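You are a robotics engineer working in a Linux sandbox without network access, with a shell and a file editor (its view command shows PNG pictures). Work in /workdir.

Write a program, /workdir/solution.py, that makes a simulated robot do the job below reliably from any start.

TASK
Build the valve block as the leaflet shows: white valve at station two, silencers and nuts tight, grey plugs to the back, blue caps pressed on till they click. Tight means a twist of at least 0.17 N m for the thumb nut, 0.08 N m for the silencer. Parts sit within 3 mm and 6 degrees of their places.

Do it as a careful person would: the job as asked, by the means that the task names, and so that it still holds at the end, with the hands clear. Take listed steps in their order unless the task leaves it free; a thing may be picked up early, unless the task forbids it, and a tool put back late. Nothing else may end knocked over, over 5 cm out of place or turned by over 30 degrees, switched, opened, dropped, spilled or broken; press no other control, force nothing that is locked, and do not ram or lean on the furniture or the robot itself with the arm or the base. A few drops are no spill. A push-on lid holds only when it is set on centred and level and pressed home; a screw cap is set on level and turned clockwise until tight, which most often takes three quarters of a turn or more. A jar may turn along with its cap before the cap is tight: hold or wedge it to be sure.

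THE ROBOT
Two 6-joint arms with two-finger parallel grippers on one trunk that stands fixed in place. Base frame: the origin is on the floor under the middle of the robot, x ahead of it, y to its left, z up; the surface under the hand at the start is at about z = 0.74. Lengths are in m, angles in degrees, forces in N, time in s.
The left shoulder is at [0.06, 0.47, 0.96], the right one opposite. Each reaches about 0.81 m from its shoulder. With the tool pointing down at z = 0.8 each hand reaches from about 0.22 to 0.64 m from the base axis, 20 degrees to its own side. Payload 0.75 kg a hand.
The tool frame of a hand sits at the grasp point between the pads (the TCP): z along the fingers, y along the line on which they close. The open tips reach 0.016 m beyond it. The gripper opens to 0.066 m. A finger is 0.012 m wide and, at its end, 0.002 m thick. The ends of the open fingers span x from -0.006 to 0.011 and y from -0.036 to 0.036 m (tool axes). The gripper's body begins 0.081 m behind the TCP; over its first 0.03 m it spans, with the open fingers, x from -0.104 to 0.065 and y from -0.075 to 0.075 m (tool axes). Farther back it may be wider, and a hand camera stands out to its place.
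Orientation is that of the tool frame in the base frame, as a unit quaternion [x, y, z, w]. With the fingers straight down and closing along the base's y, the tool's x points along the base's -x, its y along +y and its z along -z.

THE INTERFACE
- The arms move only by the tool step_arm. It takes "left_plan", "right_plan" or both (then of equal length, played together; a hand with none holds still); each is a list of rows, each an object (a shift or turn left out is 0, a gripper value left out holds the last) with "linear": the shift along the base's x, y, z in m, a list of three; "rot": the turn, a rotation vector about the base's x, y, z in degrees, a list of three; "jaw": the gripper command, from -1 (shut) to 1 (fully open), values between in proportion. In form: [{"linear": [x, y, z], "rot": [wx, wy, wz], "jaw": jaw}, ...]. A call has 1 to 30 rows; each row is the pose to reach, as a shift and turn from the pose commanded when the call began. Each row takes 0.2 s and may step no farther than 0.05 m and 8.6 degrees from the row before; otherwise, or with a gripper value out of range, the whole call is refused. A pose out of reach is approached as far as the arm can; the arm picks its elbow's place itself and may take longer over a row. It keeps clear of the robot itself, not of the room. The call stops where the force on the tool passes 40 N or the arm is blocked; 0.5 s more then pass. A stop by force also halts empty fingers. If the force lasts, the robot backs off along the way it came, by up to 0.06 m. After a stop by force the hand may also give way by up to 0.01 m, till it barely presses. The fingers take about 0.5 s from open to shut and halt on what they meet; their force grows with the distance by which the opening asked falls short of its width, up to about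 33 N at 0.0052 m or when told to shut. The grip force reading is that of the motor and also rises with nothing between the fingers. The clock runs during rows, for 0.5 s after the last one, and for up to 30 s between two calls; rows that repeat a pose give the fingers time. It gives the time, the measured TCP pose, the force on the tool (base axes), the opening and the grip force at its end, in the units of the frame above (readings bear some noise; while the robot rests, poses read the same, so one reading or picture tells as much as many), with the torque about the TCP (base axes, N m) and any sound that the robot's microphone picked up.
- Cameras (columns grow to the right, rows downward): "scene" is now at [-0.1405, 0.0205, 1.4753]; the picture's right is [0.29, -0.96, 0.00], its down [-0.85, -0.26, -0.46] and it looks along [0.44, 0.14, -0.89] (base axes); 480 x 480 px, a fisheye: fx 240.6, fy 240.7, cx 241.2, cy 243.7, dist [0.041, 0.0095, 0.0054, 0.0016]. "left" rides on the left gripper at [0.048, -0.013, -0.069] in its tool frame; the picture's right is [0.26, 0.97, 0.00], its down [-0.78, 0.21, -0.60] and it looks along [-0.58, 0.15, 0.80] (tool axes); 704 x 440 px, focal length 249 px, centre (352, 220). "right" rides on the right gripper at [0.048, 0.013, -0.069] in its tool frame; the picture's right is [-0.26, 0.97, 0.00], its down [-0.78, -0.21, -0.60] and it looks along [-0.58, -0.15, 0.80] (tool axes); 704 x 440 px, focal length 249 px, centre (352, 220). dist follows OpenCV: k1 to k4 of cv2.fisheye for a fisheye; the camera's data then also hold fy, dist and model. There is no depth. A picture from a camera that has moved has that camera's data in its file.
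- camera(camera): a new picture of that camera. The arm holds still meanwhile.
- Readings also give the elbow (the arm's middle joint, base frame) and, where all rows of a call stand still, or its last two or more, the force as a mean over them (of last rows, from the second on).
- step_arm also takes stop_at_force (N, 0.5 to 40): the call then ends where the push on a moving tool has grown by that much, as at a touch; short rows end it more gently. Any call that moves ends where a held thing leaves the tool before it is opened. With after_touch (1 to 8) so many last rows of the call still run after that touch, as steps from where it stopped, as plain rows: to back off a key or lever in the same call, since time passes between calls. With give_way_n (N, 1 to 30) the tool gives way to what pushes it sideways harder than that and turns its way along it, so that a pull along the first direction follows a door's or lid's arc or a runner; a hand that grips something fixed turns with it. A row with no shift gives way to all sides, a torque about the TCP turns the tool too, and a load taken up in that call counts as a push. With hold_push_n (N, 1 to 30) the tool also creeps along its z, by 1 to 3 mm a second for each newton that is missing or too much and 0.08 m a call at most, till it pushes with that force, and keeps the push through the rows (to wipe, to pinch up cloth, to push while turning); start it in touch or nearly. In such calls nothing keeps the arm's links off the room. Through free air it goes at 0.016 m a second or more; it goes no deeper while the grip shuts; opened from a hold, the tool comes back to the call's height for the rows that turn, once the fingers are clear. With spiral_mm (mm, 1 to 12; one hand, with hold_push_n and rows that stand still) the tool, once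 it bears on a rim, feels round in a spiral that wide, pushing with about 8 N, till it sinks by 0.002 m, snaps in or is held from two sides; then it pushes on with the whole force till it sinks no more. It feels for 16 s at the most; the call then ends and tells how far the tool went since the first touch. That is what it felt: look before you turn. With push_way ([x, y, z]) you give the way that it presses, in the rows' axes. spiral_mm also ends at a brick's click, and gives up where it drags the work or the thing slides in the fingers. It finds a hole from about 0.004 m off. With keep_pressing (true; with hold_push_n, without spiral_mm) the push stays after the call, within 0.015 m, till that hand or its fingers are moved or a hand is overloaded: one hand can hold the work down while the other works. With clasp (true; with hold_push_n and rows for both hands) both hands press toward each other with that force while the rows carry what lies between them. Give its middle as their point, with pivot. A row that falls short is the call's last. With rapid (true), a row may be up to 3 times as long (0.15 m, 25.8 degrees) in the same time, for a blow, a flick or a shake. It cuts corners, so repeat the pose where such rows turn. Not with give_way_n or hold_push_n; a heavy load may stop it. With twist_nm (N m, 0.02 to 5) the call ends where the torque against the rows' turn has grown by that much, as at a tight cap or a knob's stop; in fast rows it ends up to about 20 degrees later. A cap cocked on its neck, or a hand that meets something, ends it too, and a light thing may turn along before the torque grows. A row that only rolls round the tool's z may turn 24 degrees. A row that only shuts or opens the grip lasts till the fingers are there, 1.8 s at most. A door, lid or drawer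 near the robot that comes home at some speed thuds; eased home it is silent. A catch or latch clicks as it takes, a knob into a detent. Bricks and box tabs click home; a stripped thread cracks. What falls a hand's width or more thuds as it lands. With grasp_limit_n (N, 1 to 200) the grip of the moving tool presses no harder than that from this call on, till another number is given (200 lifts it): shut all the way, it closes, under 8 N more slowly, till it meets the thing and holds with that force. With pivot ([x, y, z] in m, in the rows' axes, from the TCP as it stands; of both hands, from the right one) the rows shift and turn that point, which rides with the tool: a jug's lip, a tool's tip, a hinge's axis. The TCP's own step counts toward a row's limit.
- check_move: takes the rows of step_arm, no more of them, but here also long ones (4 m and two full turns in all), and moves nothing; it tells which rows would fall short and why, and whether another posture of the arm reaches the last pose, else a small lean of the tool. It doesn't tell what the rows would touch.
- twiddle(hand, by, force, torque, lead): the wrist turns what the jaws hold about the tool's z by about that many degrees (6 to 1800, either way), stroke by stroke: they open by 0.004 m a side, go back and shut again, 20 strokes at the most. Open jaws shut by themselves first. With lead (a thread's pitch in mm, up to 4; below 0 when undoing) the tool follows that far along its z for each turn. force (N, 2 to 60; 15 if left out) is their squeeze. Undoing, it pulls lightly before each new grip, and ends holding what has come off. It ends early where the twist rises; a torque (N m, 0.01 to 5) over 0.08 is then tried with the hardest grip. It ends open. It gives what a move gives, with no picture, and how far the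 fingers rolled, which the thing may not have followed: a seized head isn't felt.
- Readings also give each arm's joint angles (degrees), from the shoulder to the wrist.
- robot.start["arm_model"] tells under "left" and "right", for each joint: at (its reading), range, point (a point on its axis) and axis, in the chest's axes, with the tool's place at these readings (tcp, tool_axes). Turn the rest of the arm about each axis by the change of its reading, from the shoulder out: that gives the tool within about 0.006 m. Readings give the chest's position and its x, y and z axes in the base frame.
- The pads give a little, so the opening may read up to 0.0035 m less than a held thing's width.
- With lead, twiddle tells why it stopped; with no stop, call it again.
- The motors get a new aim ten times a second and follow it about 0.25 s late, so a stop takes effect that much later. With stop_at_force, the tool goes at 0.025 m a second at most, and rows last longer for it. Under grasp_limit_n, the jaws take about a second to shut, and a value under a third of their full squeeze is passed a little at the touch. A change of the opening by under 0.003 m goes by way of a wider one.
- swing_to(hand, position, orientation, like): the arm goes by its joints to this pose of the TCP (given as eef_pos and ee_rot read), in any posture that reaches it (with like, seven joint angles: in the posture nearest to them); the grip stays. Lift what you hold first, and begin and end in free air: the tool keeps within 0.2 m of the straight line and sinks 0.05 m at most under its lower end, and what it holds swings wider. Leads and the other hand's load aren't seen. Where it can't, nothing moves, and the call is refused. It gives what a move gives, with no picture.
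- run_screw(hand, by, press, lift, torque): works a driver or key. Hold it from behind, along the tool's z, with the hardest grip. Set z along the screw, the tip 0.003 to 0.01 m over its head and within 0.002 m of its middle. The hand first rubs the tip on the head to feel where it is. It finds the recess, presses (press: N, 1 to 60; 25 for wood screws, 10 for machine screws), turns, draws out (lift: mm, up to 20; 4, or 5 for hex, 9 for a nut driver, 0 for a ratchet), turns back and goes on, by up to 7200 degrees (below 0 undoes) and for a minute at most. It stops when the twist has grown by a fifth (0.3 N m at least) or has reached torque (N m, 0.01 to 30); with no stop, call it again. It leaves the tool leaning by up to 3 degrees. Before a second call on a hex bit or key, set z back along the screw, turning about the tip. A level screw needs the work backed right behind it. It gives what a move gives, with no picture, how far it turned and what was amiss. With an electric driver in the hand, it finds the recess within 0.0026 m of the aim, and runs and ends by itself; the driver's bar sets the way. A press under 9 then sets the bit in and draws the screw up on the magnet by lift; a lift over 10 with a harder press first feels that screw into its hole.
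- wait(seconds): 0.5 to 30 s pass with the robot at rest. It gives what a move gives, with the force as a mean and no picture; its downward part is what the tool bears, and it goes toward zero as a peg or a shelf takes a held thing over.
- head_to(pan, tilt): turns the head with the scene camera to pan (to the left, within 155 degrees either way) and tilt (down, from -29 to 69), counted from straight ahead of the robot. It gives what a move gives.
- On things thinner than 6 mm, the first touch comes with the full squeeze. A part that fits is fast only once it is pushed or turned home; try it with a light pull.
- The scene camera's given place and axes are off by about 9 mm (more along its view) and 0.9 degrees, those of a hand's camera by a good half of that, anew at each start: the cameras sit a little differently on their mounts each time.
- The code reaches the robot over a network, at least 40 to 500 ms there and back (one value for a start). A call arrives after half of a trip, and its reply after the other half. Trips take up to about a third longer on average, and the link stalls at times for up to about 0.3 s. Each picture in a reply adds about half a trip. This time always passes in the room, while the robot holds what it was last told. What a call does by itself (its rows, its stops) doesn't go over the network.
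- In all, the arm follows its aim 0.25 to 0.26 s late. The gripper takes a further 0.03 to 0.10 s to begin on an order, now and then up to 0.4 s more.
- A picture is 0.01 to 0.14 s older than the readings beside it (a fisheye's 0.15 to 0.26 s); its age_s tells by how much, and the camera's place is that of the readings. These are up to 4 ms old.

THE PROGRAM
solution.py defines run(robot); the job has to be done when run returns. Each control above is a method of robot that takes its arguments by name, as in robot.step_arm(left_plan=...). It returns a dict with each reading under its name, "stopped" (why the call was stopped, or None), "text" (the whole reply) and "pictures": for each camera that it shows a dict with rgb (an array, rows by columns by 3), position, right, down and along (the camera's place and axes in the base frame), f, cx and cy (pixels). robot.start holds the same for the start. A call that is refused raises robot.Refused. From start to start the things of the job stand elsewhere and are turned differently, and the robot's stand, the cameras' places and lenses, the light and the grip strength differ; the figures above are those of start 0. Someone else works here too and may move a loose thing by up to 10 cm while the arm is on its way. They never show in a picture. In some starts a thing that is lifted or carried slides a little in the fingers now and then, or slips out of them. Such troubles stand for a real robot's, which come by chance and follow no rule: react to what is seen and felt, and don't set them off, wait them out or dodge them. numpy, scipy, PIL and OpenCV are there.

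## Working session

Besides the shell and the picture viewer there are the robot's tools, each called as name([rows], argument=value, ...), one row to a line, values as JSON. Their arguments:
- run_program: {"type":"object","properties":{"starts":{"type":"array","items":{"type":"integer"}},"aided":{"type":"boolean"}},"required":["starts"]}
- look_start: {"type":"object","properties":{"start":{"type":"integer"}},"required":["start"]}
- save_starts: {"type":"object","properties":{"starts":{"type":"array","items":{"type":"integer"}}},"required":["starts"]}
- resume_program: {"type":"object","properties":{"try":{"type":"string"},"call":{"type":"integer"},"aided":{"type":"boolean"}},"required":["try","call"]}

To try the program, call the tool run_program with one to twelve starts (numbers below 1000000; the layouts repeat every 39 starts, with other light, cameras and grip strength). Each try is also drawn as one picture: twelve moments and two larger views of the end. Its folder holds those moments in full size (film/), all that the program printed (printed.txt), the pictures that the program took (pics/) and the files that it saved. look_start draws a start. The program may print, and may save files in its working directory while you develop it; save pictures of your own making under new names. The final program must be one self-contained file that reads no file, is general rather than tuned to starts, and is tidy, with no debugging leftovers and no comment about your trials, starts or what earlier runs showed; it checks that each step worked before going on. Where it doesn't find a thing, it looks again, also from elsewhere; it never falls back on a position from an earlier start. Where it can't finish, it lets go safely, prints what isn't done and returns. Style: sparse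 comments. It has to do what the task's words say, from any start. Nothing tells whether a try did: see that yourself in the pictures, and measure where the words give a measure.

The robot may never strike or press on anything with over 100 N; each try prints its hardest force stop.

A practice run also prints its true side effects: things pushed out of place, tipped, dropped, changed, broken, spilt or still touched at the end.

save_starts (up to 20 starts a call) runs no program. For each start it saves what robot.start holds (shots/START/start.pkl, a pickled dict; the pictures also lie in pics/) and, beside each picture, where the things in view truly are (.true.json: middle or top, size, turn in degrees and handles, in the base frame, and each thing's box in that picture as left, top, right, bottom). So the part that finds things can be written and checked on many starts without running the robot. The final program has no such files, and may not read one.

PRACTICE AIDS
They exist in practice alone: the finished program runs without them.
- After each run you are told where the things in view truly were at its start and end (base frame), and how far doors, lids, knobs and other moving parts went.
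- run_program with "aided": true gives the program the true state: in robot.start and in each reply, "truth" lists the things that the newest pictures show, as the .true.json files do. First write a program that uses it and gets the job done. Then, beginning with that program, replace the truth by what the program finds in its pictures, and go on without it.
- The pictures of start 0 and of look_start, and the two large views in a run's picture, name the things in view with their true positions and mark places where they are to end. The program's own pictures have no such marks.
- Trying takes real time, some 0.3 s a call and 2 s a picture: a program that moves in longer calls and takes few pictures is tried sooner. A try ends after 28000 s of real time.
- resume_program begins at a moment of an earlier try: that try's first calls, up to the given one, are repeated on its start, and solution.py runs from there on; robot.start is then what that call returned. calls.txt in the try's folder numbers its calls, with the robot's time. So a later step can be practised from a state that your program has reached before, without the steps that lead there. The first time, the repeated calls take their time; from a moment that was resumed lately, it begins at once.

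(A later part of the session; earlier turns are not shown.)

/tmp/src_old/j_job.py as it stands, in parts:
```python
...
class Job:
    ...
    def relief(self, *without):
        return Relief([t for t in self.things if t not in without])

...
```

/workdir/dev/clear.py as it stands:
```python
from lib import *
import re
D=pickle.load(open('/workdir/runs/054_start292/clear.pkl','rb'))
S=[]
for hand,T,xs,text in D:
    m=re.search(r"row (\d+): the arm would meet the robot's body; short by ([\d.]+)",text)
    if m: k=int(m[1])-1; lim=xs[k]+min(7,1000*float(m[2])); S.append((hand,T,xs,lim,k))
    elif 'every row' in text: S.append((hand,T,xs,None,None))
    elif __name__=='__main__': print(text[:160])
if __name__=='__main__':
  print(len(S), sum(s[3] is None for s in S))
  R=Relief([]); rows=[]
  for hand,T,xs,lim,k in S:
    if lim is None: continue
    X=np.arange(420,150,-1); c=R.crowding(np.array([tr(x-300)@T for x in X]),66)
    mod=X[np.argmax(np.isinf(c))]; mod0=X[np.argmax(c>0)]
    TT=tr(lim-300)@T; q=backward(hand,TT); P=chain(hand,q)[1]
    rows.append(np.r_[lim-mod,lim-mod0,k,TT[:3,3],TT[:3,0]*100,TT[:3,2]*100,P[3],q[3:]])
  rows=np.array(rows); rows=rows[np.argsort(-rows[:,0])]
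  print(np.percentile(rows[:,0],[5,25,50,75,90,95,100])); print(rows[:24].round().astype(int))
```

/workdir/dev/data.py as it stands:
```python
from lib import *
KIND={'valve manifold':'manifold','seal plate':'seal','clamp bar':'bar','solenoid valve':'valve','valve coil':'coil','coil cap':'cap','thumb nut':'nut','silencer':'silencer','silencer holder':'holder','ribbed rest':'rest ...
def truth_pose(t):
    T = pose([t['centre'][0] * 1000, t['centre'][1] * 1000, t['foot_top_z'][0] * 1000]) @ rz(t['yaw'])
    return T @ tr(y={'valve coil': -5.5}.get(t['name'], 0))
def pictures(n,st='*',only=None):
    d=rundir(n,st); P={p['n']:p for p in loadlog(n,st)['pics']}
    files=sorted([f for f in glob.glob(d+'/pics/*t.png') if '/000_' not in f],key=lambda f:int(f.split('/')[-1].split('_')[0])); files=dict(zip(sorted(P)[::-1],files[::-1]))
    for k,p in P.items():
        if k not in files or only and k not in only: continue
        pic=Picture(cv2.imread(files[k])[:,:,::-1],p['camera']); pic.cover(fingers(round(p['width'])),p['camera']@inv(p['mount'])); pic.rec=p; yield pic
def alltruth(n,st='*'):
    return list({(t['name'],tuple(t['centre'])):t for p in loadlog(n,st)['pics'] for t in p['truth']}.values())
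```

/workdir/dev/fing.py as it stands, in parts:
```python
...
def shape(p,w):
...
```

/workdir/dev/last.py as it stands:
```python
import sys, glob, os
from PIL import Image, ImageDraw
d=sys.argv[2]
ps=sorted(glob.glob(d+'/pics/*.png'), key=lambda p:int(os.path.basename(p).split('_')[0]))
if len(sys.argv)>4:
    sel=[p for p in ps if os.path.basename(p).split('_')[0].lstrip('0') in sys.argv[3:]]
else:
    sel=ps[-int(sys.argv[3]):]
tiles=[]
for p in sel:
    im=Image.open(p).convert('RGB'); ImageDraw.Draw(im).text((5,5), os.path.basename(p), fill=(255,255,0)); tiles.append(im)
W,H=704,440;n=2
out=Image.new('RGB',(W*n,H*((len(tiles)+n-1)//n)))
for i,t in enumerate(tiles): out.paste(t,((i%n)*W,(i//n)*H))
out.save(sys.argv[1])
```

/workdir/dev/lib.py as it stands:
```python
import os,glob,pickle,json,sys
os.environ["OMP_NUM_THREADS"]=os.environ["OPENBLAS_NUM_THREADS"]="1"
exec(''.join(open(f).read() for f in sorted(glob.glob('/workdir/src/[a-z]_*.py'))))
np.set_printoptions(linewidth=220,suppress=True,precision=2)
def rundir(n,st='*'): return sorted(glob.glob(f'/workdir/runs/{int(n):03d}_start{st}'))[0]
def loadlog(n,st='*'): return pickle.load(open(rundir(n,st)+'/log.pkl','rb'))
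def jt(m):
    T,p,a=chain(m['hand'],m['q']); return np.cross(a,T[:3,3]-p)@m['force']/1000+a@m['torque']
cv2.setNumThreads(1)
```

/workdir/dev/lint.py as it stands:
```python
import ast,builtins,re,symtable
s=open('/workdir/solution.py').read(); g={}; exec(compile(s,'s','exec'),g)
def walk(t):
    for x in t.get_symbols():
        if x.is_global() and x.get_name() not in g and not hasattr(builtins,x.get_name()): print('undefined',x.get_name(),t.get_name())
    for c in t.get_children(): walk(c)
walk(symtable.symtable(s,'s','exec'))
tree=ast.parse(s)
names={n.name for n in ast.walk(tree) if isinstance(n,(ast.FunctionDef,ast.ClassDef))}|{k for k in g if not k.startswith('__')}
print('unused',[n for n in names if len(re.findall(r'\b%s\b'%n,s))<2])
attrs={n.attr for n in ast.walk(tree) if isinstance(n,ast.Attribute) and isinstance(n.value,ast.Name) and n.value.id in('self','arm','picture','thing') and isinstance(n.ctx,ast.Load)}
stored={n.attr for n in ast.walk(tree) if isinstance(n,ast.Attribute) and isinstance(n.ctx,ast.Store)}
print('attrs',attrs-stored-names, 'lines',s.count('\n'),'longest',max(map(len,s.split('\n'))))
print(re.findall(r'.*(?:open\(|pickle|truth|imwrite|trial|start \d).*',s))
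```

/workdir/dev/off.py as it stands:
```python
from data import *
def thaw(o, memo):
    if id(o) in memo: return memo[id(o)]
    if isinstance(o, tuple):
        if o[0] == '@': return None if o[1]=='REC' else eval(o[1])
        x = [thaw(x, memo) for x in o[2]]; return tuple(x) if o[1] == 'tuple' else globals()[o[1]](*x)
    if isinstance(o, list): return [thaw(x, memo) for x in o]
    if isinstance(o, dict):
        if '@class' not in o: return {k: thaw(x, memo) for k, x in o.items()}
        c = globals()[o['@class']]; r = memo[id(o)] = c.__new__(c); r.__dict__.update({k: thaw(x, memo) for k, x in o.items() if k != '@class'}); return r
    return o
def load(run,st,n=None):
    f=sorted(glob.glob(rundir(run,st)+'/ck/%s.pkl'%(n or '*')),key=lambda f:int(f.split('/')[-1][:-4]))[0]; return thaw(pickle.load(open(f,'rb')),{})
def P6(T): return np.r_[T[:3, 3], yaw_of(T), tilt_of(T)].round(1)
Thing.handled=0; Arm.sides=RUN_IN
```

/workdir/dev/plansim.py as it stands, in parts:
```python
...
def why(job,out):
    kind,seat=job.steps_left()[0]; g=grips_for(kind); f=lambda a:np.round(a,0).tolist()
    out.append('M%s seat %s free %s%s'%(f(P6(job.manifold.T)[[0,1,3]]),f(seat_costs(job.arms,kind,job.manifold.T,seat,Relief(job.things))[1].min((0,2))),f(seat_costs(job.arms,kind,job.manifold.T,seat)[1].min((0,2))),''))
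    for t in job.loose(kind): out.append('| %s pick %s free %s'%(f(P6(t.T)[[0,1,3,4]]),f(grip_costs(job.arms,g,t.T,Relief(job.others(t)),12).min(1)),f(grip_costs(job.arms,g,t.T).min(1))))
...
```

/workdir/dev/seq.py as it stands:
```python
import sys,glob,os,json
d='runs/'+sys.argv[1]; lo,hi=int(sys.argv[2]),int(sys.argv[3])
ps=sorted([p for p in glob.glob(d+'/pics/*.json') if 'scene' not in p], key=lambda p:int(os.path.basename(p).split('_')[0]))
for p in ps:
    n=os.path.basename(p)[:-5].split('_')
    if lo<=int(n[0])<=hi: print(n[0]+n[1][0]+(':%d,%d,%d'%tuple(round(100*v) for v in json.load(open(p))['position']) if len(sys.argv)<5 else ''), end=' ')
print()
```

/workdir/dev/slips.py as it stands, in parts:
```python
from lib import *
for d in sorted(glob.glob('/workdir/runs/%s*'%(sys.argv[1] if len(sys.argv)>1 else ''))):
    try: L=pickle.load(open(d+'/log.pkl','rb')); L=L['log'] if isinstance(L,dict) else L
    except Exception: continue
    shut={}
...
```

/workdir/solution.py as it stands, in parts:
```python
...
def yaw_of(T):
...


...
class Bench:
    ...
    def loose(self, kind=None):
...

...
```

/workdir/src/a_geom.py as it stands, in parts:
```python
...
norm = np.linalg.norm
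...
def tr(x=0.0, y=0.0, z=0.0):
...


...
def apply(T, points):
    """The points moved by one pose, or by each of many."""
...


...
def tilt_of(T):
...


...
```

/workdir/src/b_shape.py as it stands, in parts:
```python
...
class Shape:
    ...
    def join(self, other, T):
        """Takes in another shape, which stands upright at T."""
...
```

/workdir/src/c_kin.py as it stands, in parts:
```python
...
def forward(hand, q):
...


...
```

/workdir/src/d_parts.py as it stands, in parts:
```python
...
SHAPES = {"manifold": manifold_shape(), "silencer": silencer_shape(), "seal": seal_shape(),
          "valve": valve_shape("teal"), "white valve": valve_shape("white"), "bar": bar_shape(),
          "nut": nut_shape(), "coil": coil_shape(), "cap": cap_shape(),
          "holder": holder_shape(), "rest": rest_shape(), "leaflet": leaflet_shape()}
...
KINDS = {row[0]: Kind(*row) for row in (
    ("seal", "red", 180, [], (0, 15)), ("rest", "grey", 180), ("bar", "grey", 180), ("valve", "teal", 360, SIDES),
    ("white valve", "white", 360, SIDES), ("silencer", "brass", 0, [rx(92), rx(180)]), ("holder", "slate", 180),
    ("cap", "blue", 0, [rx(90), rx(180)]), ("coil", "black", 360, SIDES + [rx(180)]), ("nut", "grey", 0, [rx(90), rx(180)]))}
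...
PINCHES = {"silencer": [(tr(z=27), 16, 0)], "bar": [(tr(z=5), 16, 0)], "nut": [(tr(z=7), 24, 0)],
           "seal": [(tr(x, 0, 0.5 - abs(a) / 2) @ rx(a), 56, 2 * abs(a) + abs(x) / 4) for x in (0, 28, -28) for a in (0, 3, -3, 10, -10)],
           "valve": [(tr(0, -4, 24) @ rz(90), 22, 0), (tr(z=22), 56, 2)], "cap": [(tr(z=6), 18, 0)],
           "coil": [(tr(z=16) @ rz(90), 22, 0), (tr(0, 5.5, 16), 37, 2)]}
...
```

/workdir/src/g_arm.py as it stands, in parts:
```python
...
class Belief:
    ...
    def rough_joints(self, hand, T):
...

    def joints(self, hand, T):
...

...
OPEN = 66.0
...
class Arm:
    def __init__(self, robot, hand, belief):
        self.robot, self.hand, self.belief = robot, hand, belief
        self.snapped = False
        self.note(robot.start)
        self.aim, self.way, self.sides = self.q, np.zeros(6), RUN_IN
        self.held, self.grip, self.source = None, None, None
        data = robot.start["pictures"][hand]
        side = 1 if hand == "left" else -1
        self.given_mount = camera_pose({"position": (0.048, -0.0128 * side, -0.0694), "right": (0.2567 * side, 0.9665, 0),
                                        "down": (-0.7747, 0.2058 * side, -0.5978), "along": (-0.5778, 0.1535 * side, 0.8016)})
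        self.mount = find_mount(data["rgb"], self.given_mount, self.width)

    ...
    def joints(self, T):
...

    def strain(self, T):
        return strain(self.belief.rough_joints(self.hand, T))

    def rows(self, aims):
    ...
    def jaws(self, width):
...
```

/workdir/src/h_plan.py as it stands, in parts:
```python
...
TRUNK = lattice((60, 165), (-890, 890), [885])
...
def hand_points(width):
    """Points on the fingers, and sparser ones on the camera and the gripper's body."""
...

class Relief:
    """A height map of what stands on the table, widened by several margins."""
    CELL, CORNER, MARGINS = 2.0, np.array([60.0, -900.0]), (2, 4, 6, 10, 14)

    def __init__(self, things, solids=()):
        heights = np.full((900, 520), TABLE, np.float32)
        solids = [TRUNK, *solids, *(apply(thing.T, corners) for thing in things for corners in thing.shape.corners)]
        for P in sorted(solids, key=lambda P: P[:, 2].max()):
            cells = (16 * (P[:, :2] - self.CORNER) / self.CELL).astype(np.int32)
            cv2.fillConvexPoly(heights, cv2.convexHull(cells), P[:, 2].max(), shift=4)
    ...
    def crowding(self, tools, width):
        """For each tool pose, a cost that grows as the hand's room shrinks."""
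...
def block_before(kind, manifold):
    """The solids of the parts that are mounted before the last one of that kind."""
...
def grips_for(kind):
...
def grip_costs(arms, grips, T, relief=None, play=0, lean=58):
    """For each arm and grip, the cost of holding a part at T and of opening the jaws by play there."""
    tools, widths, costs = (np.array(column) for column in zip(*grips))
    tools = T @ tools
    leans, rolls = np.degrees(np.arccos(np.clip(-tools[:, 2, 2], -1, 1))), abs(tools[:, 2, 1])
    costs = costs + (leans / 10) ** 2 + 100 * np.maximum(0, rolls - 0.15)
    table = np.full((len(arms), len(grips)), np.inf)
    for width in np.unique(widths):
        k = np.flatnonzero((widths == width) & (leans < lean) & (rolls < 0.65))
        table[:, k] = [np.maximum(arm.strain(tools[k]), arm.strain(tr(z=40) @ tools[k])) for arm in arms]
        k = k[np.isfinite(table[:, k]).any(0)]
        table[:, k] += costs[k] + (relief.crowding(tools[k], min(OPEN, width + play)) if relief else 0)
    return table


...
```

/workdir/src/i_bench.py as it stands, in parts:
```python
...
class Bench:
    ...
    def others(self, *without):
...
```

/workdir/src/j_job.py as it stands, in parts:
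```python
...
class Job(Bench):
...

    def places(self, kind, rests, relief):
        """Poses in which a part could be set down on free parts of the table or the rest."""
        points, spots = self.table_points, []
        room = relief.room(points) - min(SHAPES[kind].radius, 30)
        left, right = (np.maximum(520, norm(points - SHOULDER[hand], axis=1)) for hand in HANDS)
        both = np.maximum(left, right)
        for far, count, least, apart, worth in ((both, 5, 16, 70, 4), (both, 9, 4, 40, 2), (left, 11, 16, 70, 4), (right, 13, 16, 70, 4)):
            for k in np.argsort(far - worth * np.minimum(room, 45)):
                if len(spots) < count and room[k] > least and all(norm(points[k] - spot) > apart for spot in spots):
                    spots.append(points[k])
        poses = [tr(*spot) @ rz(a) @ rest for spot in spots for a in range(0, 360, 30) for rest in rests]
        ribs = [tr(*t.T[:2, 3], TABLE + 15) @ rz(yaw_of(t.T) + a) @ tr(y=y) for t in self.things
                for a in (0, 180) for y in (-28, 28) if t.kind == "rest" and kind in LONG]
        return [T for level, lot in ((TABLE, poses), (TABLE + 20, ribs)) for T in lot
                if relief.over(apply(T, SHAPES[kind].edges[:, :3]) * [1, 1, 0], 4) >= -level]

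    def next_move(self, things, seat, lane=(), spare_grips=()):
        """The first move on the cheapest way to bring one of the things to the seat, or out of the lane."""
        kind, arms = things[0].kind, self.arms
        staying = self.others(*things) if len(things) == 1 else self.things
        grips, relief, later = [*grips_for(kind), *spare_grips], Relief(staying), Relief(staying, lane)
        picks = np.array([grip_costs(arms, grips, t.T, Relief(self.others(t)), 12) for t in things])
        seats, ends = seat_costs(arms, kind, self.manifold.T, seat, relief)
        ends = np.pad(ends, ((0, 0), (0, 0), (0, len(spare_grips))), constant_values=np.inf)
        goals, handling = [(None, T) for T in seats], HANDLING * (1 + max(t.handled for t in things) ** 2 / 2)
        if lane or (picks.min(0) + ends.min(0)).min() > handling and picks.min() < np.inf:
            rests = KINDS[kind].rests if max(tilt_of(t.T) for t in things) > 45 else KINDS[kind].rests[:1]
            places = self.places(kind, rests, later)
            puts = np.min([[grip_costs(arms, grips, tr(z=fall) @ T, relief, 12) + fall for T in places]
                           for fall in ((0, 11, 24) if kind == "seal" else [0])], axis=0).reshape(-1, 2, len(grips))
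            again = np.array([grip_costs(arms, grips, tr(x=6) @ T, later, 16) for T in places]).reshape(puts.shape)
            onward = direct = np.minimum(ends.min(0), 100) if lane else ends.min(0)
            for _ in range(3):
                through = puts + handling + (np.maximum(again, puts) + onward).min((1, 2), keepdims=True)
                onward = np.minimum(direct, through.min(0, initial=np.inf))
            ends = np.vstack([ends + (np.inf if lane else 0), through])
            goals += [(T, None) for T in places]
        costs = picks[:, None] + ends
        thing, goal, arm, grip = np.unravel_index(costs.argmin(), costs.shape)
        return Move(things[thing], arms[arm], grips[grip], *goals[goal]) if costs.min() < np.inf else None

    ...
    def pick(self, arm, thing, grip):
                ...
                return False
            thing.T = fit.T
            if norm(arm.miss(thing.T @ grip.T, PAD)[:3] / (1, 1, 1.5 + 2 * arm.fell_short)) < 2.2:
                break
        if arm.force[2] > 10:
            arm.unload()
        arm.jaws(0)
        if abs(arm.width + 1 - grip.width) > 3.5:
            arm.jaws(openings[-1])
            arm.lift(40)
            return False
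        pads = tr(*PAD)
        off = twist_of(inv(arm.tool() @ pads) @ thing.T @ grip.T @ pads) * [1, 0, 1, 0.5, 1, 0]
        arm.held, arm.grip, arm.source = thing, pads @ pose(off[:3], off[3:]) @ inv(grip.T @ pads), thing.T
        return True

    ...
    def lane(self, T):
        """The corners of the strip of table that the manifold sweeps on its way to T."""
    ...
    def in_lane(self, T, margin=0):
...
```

```bash
cd /workdir; cat dev/plansim.py; ls shots | wc -l; cd dev; python slips.py 0 | tail -30
```

```text
from off import *
import time
def layout(s,rng):
    for d in sorted(glob.glob('/workdir/runs/*_start*'))[::-1]:
        run,st=d.split('/')[-1].split('_start')
        if int(run)>=27 and int(st)%39==s and st!='43' and os.path.isdir(d+'/ck') and min(int(f[:-4]) for f in os.listdir(d+'/ck'))<100: return load(run,st)
def why(job,out):
    kind,seat=job.steps_left()[0]; g=grips_for(kind); f=lambda a:np.round(a,0).tolist()
    out.append('M%s seat %s free %s%s'%(f(P6(job.manifold.T)[[0,1,3]]),f(seat_costs(job.arms,kind,job.manifold.T,seat,Relief(job.things))[1].min((0,2))),f(seat_costs(job.arms,kind,job.manifold.T,seat)[1].min((0,2))),''))
    for t in job.loose(kind): out.append('| %s pick %s free %s'%(f(P6(t.T)[[0,1,3,4]]),f(grip_costs(job.arms,g,t.T,Relief(job.others(t)),12).min(1)),f(grip_costs(job.arms,g,t.T).min(1))))
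def sim(s,seed,topple=0):
    rng=np.random.default_rng(s+1000*seed); job=layout(s,rng); out=[]
    if job is None: return
    job.last_loss=None
    if len(job.things)<22: return print(s,'incomplete')
    def carry(m):
        if m is None: out.append('NOWAY:'+job.steps_left()[0][0]+('(lane)' if job.site is not None else '')); why(job,out); raise StopIteration
        A=m.thing.T@m.grip.T; B=(m.place if m.seat is None else job.manifold.T@m.seat)@m.grip.T
        if rng.random()<topple:
            rests=KINDS[m.thing.kind].rests
            for _ in range(200):
                T=tr(*(m.thing.middle()[:2]+rng.normal(size=2)*40),TABLE)@rz(rng.uniform(0,360))@rests[rng.integers(len(rests))]
                if T[0,3]>job.table_points[:,0].min()-40 and Relief(job.others(m.thing)).room(apply(T,m.thing.shape.edges[:,:3])).min()>1: m.thing.T=T; out.append('!%s%s'%(m.thing.kind[:3],P6(T)[[0,1,4]].astype(int).tolist())); return
        la,lb=round(180-tilt_of(A)),round(180-tilt_of(B))
        if m.seat is None: m.thing.T=tr(*rng.normal(size=2)*2.5)@yawed(m.place[:3,3],rng.normal())@m.place; out.append('%s:%s%d>%d'%(m.thing.kind[:3],m.arm.hand[0],la,lb) if max(la,lb)>25 or m.thing.kind in('seal','bar') else m.thing.kind[:3])
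        else:
            m.thing.seat=m.seat; job.belief.x[42:]+=rng.normal(size=3)*[1,1,.3]; job.place_assembly()
            if lb>16 or m.thing.kind=='seal': out.append('%s=%s%d%s'%(m.thing.kind[:3],m.arm.hand[0],lb,'o'*int(abs(apply(m.grip.T,PAD)[0])>20)))
    def drag(stud,by): out.append('DRAG%d'%norm((job.site-job.manifold.T)[:2,3])); job.belief.x[42:]=np.r_[job.site[:2,3],yaw_of(job.site)]+rng.normal(size=3)*[5,7,2]; job.place_assembly(); job.site=job.best_site()
    job.carry_out,job.drag,job.forget=carry,drag,lambda t:None; t=time.time(); job.site=job.best_site(); m0=P6(job.manifold.T)[[0,1,3]].astype(int).tolist()
    try:
        while job.steps_left():
            job.advance() if job.site is None else job.bring_manifold()
            if len(out)>50: out.append('LOOP'); break
    except StopIteration: pass
    print(s,m0,'%ds'%(time.time()-t),' '.join(out),flush=True); return job
if len(sys.argv)>2:
    for s in eval(sys.argv[1]): sim(s,int(sys.argv[2]),float(sys.argv[3]) if len(sys.argv)>3 else 0)
39
041_start25 928 w 0.0229 dt 33.8 [100. 148. 107.] None
041_start25 957 w 0.0229 dt 2.0 [ 2. -3. 43.] None
041_start25 978 w 0.0229 dt 2.0 [ 2. -1. 44.] None
041_start25 995 w 0.0229 dt 2.0 [ 2. -2. 41.] None
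041_start25 1013 w 0.0229 dt 2.0 [ 2. -1. 43.] None
041_start25 1036 w 0.0229 dt 2.0 [ 1. -2. 40.] None
041_start25 1053 w 0.0229 dt 1.9 [-0. -1. 41.] None
041_start25 1071 w 0.0226 dt 2.0 [-1. -1. 41.] None
041_start25 1088 w 0.0229 dt 1.9 [-0. -1. 39.] None
041_start33 76 w 0.0211 dt 5.2 [91. 64. 41.] None
041_start33 906 w 0.0211 dt 3.0 [ 1.  0. 44.] None
042_start53 144 w 0.021 dt 2.6 [ 0.  0. 40.] None
043_start37 448 w 0.055 dt 7.3 [-133.  311.  102.] None
043_start37 1019 w 0.0361 dt 2.2 [-3.  2. 38.] None
043_start47 264 w 0.0549 dt 6.2 [-115.  320.   98.] None
043_start53 660 w 0.0549 dt 8.2 [-210.  312.   38.] None
043_start55 408 w 0.055 dt 7.8 [ -30. -386.  104.] None
043_start56 870 w 0.0226 dt 26.2 [ 14. 377.  95.] None
045_start118 614 w 0.0229 dt 31.2 [-109. -257.   95.] None
045_start119 479 w 0.0226 dt 31.9 [151. 138. 112.] None
045_start124 443 w 0.0547 dt 5.2 [-46. 196. 103.] None
045_start127 908 w 0.021 dt 5.1 [ 62. -18. 115.] thud
048_start132 443 w 0.0552 dt 4.3 [ -7.  -3. 124.] None
048_start135 506 w 0.0215 dt 3.7 [ -3.  -3. 124.] None
048_start146 971 w 0.0153 dt 4.1 [  3.  16. 104.] None
048_start148 391 w 0.0215 dt 2.9 [ 1. -1. 42.] None
048_start148 574 w 0.055 dt 6.9 [-129.  -64.  140.] thud
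048_start150 453 w 0.0215 dt 3.1 [-0.  2. 92.] None
048_start155 130 w 0.0145 dt 3.5 [-61.  27.   5.] None
048_start155 1102 w 0.021 dt 2.3 [ 3.  0. 42.] None
```

```bash
cd /workdir/dev; cat > clear2.py <<'E'
from clear import *
def dist(T):
    body=apply(T,hand_points(40)[1]); return norm(np.maximum(0,body-TRUNK.max(0))[...,::2],axis=-1).min(-1)
d=np.array([dist(tr(lim-300)@T) for h,T,xs,lim,k in S if lim is not None and k>0]); print(np.percentile(d,[5,25,50,75,90,95,99,100]))
T=forward('left',np.array([-74.6,63.8,42.8,10.1,51.5,-18.6])); print(dist(T),dist(tr(z=-12)@T))
E
python clear2.py; cat off.py | head -30; cp plansim.py plansim2.py; python - <<'E'
s=open('/workdir/dev/plansim2.py').read()
s=s.replace("        la,lb=round","        STAT.append((m.seat is None, apply(m.place,m.thing.shape.middle)[0] if m.seat is None else 0, dist(A), float(strain(m.arm.joints(A))), 180-tilt_of(A), m.thing.handled)); m.thing.handled+=1\n        la,lb=round")
s=s.replace("def why(","STAT=[]\ndef dist(T):\n    body=apply(T,hand_points(40)[1]); return norm(np.maximum(0,body-TRUNK.max(0))[...,::2],axis=-1).min(-1)\ndef why(")
s=s.replace("    print(s,m0,","    if 'NOWAY' in ' '.join(out) or 'LOOP' in out: print(s,m0,").replace("flush=True); return job","flush=True)")
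s+='''
    S=np.array(STAT); h=S[:,0]>0; r=S[:,5]>0
    print('moves',len(S),'put',h.sum(),'x',np.percentile(S[h,1],[10,25,50,75]),'<300:',(S[h,1]<300).sum(),'dist<20,<30',(S[:,2]<20).sum(),(S[:,2]<30).sum(),'strain again',np.percentile(S[r,3],[50,90,100]),'lean again',np.percentile(S[r,4],[50,90,100]))
'''
open('/workdir/dev/plansim2.py','w').write(s)
E
time (python plansim2.py "range(0,39,4)" 1 & python plansim2.py "range(2,39,4)" 1; wait)
```

```text
[ 0.    0.    5.93 11.   13.62 16.8  27.32 29.47]
0.0 0.0
from data import *
def thaw(o, memo):
    if id(o) in memo: return memo[id(o)]
    if isinstance(o, tuple):
        if o[0] == '@': return None if o[1]=='REC' else eval(o[1])
        x = [thaw(x, memo) for x in o[2]]; return tuple(x) if o[1] == 'tuple' else globals()[o[1]](*x)
    if isinstance(o, list): return [thaw(x, memo) for x in o]
    if isinstance(o, dict):
        if '@class' not in o: return {k: thaw(x, memo) for k, x in o.items()}
        c = globals()[o['@class']]; r = memo[id(o)] = c.__new__(c); r.__dict__.update({k: thaw(x, memo) for k, x in o.items() if k != '@class'}); return r
    return o
def load(run,st,n=None):
    f=sorted(glob.glob(rundir(run,st)+'/ck/%s.pkl'%(n or '*')),key=lambda f:int(f.split('/')[-1][:-4]))[0]; return thaw(pickle.load(open(f,'rb')),{})
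def P6(T): return np.r_[T[:3, 3], yaw_of(T), tilt_of(T)].round(1)
Thing.handled=0; Arm.sides=RUN_IN
moves 250 put 70 x [280.  292.5 320.  350. ] <300: 18 dist<20,<30 4 10 strain again [0.08 0.59 1.45] lean again [ 0.  15.  52.5]
moves 256 put 76 x [270. 300. 330. 370.] <300: 18 dist<20,<30 3 20 strain again [ 0.04  0.56 11.91] lean again [ 0.   7.5 30. ]
real	7m53.461s
user	15m9.606s
sys	0m23.165s
```

```bash
cd /workdir; python - <<'E'
def sub(f,a,b):
    s=open(f).read(); assert s.count(a)==1,(f,a); open(f,'w').write(s.replace(a,b))
f='src/h_plan.py'
sub(f,'''class Relief:
''','''def near_trunk(tools):
    """For each tool pose, how far the gripper's body is into the zone where the robot may hold it back."""
    gaps = np.maximum(0, apply(tools, hand_points(40)[1]) - TRUNK.max(0))
    return np.maximum(0, 32 - norm(gaps, axis=-1).min(-1))


class Relief:
''')
sub(f,"(relief.crowding(tools[k], min(OPEN, width + play)) if relief else 0)","(relief.crowding(tools[k], min(OPEN, width + play)) + 0.8 * near_trunk(tools[k]) if relief else 0)")
f='src/g_arm.py'
sub(f,"self.held, self.grip, self.source = None, None, None","self.held, self.grip, self.source, self.failures = None, None, None, []")
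sub(f,"""        return strain(self.belief.rough_joints(self.hand, T))
""",'''        """What a tool pose costs: more near those in which a grip has failed."""
        near = sum(np.exp(-(((T - failed) * (3, 3, 3, 0.03)) ** 2).sum((-2, -1))) for failed in self.failures)
        return strain(self.belief.rough_joints(self.hand, T)) + 6 * near ** 2
''')
f='src/j_job.py'
sub(f,"""> 3.5:
            arm.jaws(openings[-1])""","""> 3.5:
            arm.failures.append(thing.T @ grip.T)
            arm.jaws(openings[-1])""")
sub(f,'''    def places(self, kind, rests, relief):
''','''    def near_edge(self, points):
        """How far each point is into the strip along the table's front, off which a part could fall."""
        return np.maximum(0, self.table_points[:, 0].min() + 70 - points[..., 0])

    def places(self, kind, rests, relief):
''')
sub(f,"np.argsort(far - worth * np.minimum(room, 45))","np.argsort(far + 0.6 * self.near_edge(points) - worth * np.minimum(room, 45))")
sub(f,"""            onward = direct =""","""            risks = np.reshape([self.near_edge(apply(T, SHAPES[kind].middle)) / 10 for T in places], (-1, 1, 1))
            onward = direct =""")
sub(f,"through = puts + handling + (","through = puts + risks + handling + (")
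E
echo "Arm.failures=[]" >> dev/off.py; cd dev; (python plansim2.py "range(0,39,4)" 1 > /tmp/ps0.txt 2>&1 &) ; (python plansim2.py "range(2,39,4)" 1 > /tmp/ps2.txt 2>&1 &); cd ..; python dev/seq.py 052_start282 480 900
```

```text
480l:62,27,85 485l:41,13,90 498l:41,13,88 504l:41,12,93 507l:55,47,91 513l:55,47,85 517l:46,6,90 527l:46,6,89 533l:46,6,94 536l:65,38,91 542l:66,39,85 546l:45,2,90 550l:45,2,89 553l:45,1,90 558l:45,1,89 562l:45,1,91 574l:45,2,88 579l:45,1,94 582l:30,10,89 588l:30,10,83 594l:48,45,85 609l:27,3,89 619l:27,3,83 623l:24,17,85 637r:49,-35,90 642r:51,-29,85 647r:33,9,85 662l:30,17,89 667l:30,10,83 671l:30,17,89 677l:31,9,83 681l:39,10,94 691l:39,10,91 694l:39,10,94 705l:39,10,91 708l:39,10,94 723l:39,10,91 726l:39,10,94 742l:39,9,91 746l:39,9,94 756l:39,10,91 759l:39,9,94 769l:39,9,91 772l:34,12,100 774l:31,7,86 790l:34,11,100 794l:31,17,89 798l:33,-10,89 804l:33,-4,83 809l:39,11,93 818l:39,10,90 821l:39,10,93 828l:39,10,92 831l:39,10,93 848l:39,10,89 853l:39,10,95 856l:24,13,89 861l:24,13,83 866l:44,12,94 873l:44,12,92 880l:44,12,92 893l:44,12,91 899l:44,12,91 
```

```bash
cd /workdir; python dev/last.py /tmp/p.png runs/052_start282 691 769 818 848
```

```text
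(no output)
```

View /tmp/p.png

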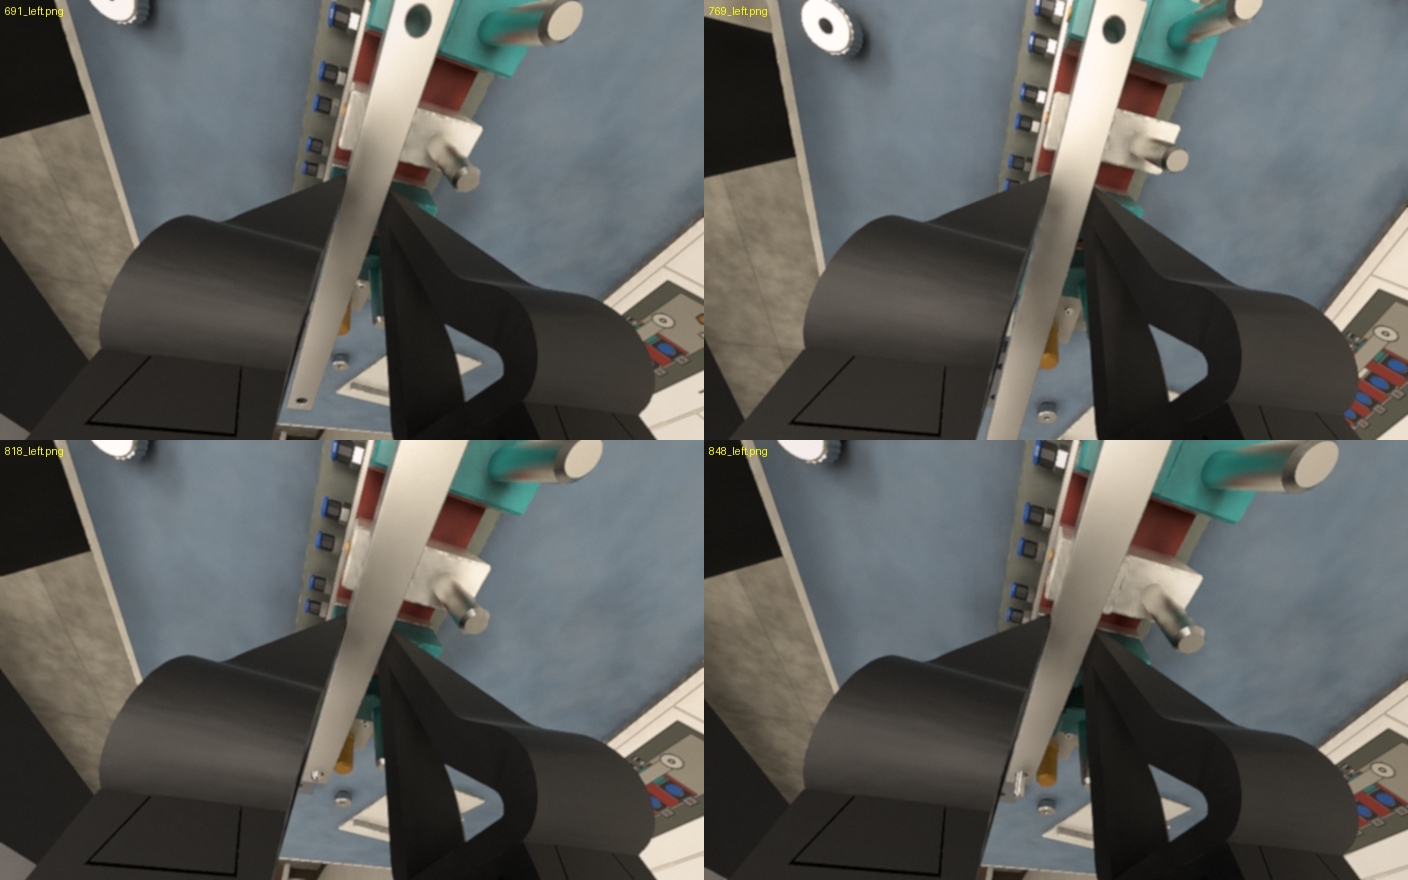

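```bash
cd /workdir; while pgrep -f plansim2.py >/dev/null; do sleep 5; [ -s /tmp/ps0.txt ] && [ -s /tmp/ps2.txt ] && grep -q moves /tmp/ps0.txt && grep -q moves /tmp/ps2.txt && break; done; cat /tmp/ps0.txt /tmp/ps2.txt
```

```text
moves 249 put 69 x [320. 330. 340. 410.] <300: 1 dist<20,<30 0 3 strain again [0.07 0.57 1.45] lean again [ 0.  15.  52.5]
14 [591, 26, -93] 20s cap cap cap cap coi nut nut NOWAY:silencer(lane) M[592.0, 26.0, -93.0] seat [inf, inf] free [inf, inf] | [397.0, -199.0, -0.0, 0.0] pick [inf, 0.0] free [inf, 0.0] | [477.0, -263.0, -0.0, 0.0] pick [inf, 0.0] free [inf, 0.0]
moves 234 put 72 x [330.  340.  375.  452.5] <300: 0 dist<20,<30 0 4 strain again [0.07 0.72 1.82] lean again [ 0.   7.5 15. ]
```

```bash
cd /workdir/dev; sed -i "s/flush=True)$/flush=True)\n    return job/" plansim2.py; cat > dbg.py <<'E'
from plansim2 import *
job=sim(14,1)
print('site',P6(job.site), job.table_points.min(0), job.table_points.max(0))
print([(t.kind,P6(t.T)[:2].round().tolist(),t.handled) for t in job.things])
for t in job.in_lane(job.site):
    print(t.kind,P6(t.T),t.handled)
    if t.kind in PINCHES:
        g=grips_for(t.kind); print(grip_costs(job.arms,g,t.T,Relief(job.others(t)),12).min(1))
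        later=Relief(job.others(t),[job.lane(job.site)]+block_before(t.kind,job.site))
        print(np.unique(np.array([T[:2,3] for T in job.places(t.kind,KINDS[t.kind].rests[:1],later)]).round(),axis=0).tolist())
E
python dbg.py
```

```text
14 [591, 26, -93] 30s cap cap cap cap coi nut nut NOWAY:silencer(lane) M[592.0, 26.0, -93.0] seat [inf, inf] free [inf, inf] | [397.0, -199.0, -0.0, 0.0] pick [inf, 0.0] free [inf, 0.0] | [477.0, -263.0, -0.0, 0.0] pick [inf, 0.0] free [inf, 0.0]
site [421.8  26.1 740.  -90.    0. ] [ 340. -320.  740.] [690. 410. 740.]
[('manifold', [592.0, 26.0], 0), ('leaflet', [831.0, 7.0], 0), ('seal', [634.0, -301.0], 0), ('rest', [610.0, -306.0], 0), ('bar', [566.0, -315.0], 0), ('valve', [582.0, 358.0], 0), ('valve', [473.0, 309.0], 0), ('valve', [683.0, 278.0], 0), ('white valve', [575.0, 264.0], 0), ('silencer', [397.0, -199.0], 0), ('silencer', [477.0, -263.0], 0), ('holder', [385.0, -220.0], 0), ('cap', [408.0, 261.0], 1), ('cap', [507.0, 374.0], 1), ('cap', [437.0, 350.0], 1), ('cap', [449.0, 251.0], 1), ('coil', [642.0, 231.0], 1), ('coil', [446.0, 194.0], 0), ('coil', [499.0, 262.0], 0), ('coil', [464.0, 410.0], 0), ('nut', [462.0, -201.0], 1), ('nut', [501.0, -177.0], 1)]
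coil [445.8 194.5 739.2 144.8   0. ] 0
[0.44  inf]
[[434.0, -240.0], [435.0, -237.0], [564.0, -180.0], [565.0, -177.0], [567.0, -175.0], [573.0, -185.0], [575.0, -183.0], [576.0, -180.0], [604.0, -170.0], [605.0, -173.0], [610.0, -176.0], [610.0, -164.0], [615.0, -173.0], [615.0, -167.0], [616.0, -170.0], [664.0, -160.0], [664.0, -100.0], [665.0, -163.0], [665.0, -157.0], [667.0, -165.0], [667.0, -155.0], [667.0, -105.0], [667.0, -95.0], [670.0, -166.0], [670.0, -154.0], [670.0, -106.0], [670.0, -94.0], [673.0, -165.0], [673.0, -155.0], [673.0, -105.0], [673.0, -95.0], [674.0, -60.0], [674.0, 50.0], [675.0, -163.0], [675.0, -157.0], [675.0, -103.0], [675.0, -97.0], [675.0, -63.0], [675.0, -57.0], [676.0, -160.0], [676.0, -100.0], [677.0, -65.0], [677.0, -55.0], [677.0, 45.0], [677.0, 55.0], [680.0, -66.0], [680.0, -54.0], [680.0, 44.0], [680.0, 56.0], [683.0, -65.0], [683.0, -55.0], [683.0, 45.0], [683.0, 55.0], [684.0, 10.0], [684.0, 90.0], [685.0, -63.0], [685.0, -57.0], [685.0, 7.0], [685.0, 13.0], [685.0, 47.0], [685.0, 53.0], [685.0, 87.0], [685.0, 93.0], [686.0, -60.0], [686.0, 50.0], [687.0, 5.0], [687.0, 15.0], [687.0, 85.0], [687.0, 95.0], [690.0, 4.0], [690.0, 16.0], [690.0, 84.0], [690.0, 96.0], [693.0, 5.0], [693.0, 15.0], [693.0, 85.0], [693.0, 95.0], [695.0, 7.0], [695.0, 13.0], [695.0, 87.0], [695.0, 93.0], [696.0, 10.0], [696.0, 90.0]]
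```

```bash
cd /workdir; python - <<'E'
def sub(f,a,b):
    s=open(f).read(); assert s.count(a)==1,(f,a); open(f,'w').write(s.replace(a,b))
sub('src/j_job.py',"""        for far, count, least, apart, worth in ((both, 5, 16, 70, 4), (both, 9, 4, 40, 2), (left, 11, 16, 70, 4), (right, 13, 16, 70, 4)):
""","""        roomy, tight = (16, 70, 4), (4, 40, 2)
        for far, count, (least, apart, worth) in ((both, 5, roomy), (both, 9, tight), (left, 11, roomy), (left, 13, tight),
                                                  (right, 15, roomy), (right, 16, tight)):
""")
E
cd dev; (python plansim2.py "[14]+list(range(1,39,4))" 1 > /tmp/ps0.txt 2>&1 & python plansim2.py "[14]+list(range(3,39,4))" 2 > /tmp/ps2.txt 2>&1; wait); cat /tmp/ps0.txt /tmp/ps2.txt
```

```text
moves 305 put 107 x [320. 330. 390. 460.] <300: 2 dist<20,<30 0 0 strain again [0.06 0.62 7.84] lean again [ 0.  15.  52.5]
moves 256 put 76 x [315.  340.  360.  452.5] <300: 2 dist<20,<30 0 2 strain again [0.06 0.71 4.72] lean again [ 0. 15. 47.]
```

```bash
cd /workdir; cat src/[a-z]_*.py > solution.py; cp solution.py final_v3.py; python dev/lint.py | tail -3; diff final_v2.py final_v3.py | grep '^>' | cut -c1-170; cd dev; python - <<'E'
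from off import *
job=load(50,80); arm=job.arms[0]; arm.failures=[]
t=job.loose('coil')[0]; g=grips_for('coil')
for n in range(4):
    c=grip_costs([arm],g,t.T,Relief(job.others(t)),12)[0]; k=c.argmin(); T=t.T@g[k].T
    print(round(c[k],1),g[k].width,round(180-tilt_of(T)),round(yaw_of(T)), float(arm.strain(T)), arm.strain(np.zeros((0,4,4))).shape); arm.failures.append(T)
print(near_trunk(np.zeros((0,4,4))).shape, np.reshape([],(-1,1,1)).shape)
E
```

```text
unused []
attrs {'MARGINS', 'ARM', 'CORNER', 'CELL'} lines 2112 longest 158
[]
>         self.held, self.grip, self.source, self.failures = None, None, None, []
>         """What a tool pose costs: more near those in which a grip has failed."""
>         near = sum(np.exp(-(((T - failed) * (3, 3, 3, 0.03)) ** 2).sum((-2, -1))) for failed in self.failures)
>         return strain(self.belief.rough_joints(self.hand, T)) + 6 * near ** 2
> def near_trunk(tools):
>     """For each tool pose, how far the gripper's body is into the zone where the robot may hold it back."""
>     gaps = np.maximum(0, apply(tools, hand_points(40)[1]) - TRUNK.max(0))
>     return np.maximum(0, 32 - norm(gaps, axis=-1).min(-1))
> 
> 
>         table[:, k] += costs[k] + (relief.crowding(tools[k], min(OPEN, width + play)) + 0.8 * near_trunk(tools[k]) if relief else 0)
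>     def near_edge(self, points):
>         """How far each point is into the strip along the table's front, off which a part could fall."""
>         return np.maximum(0, self.table_points[:, 0].min() + 70 - points[..., 0])
> 
>         roomy, tight = (16, 70, 4), (4, 40, 2)
>         for far, count, (least, apart, worth) in ((both, 5, roomy), (both, 9, tight), (left, 11, roomy), (left, 13, tight),
>                                                   (right, 15, roomy), (right, 16, tight)):
>             for k in np.argsort(far + 0.6 * self.near_edge(points) - worth * np.minimum(room, 45)):
>             risks = np.reshape([self.near_edge(apply(T, SHAPES[kind].middle)) / 10 for T in places], (-1, 1, 1))
>                 through = puts + risks + handling + (np.maximum(again, puts) + onward).min((1, 2), keepdims=True)
>             arm.failures.append(thing.T @ grip.T)
23.2 37 38 -81 4.10130146271022 (0,)
25.9 37 38 99 6.781142644832658 (0,)
29.2 37 38 -81 10.10130146271022 (0,)
29.9 37 45 99 4.615071712637916 (0,)
(0,) (0, 1, 1)
```

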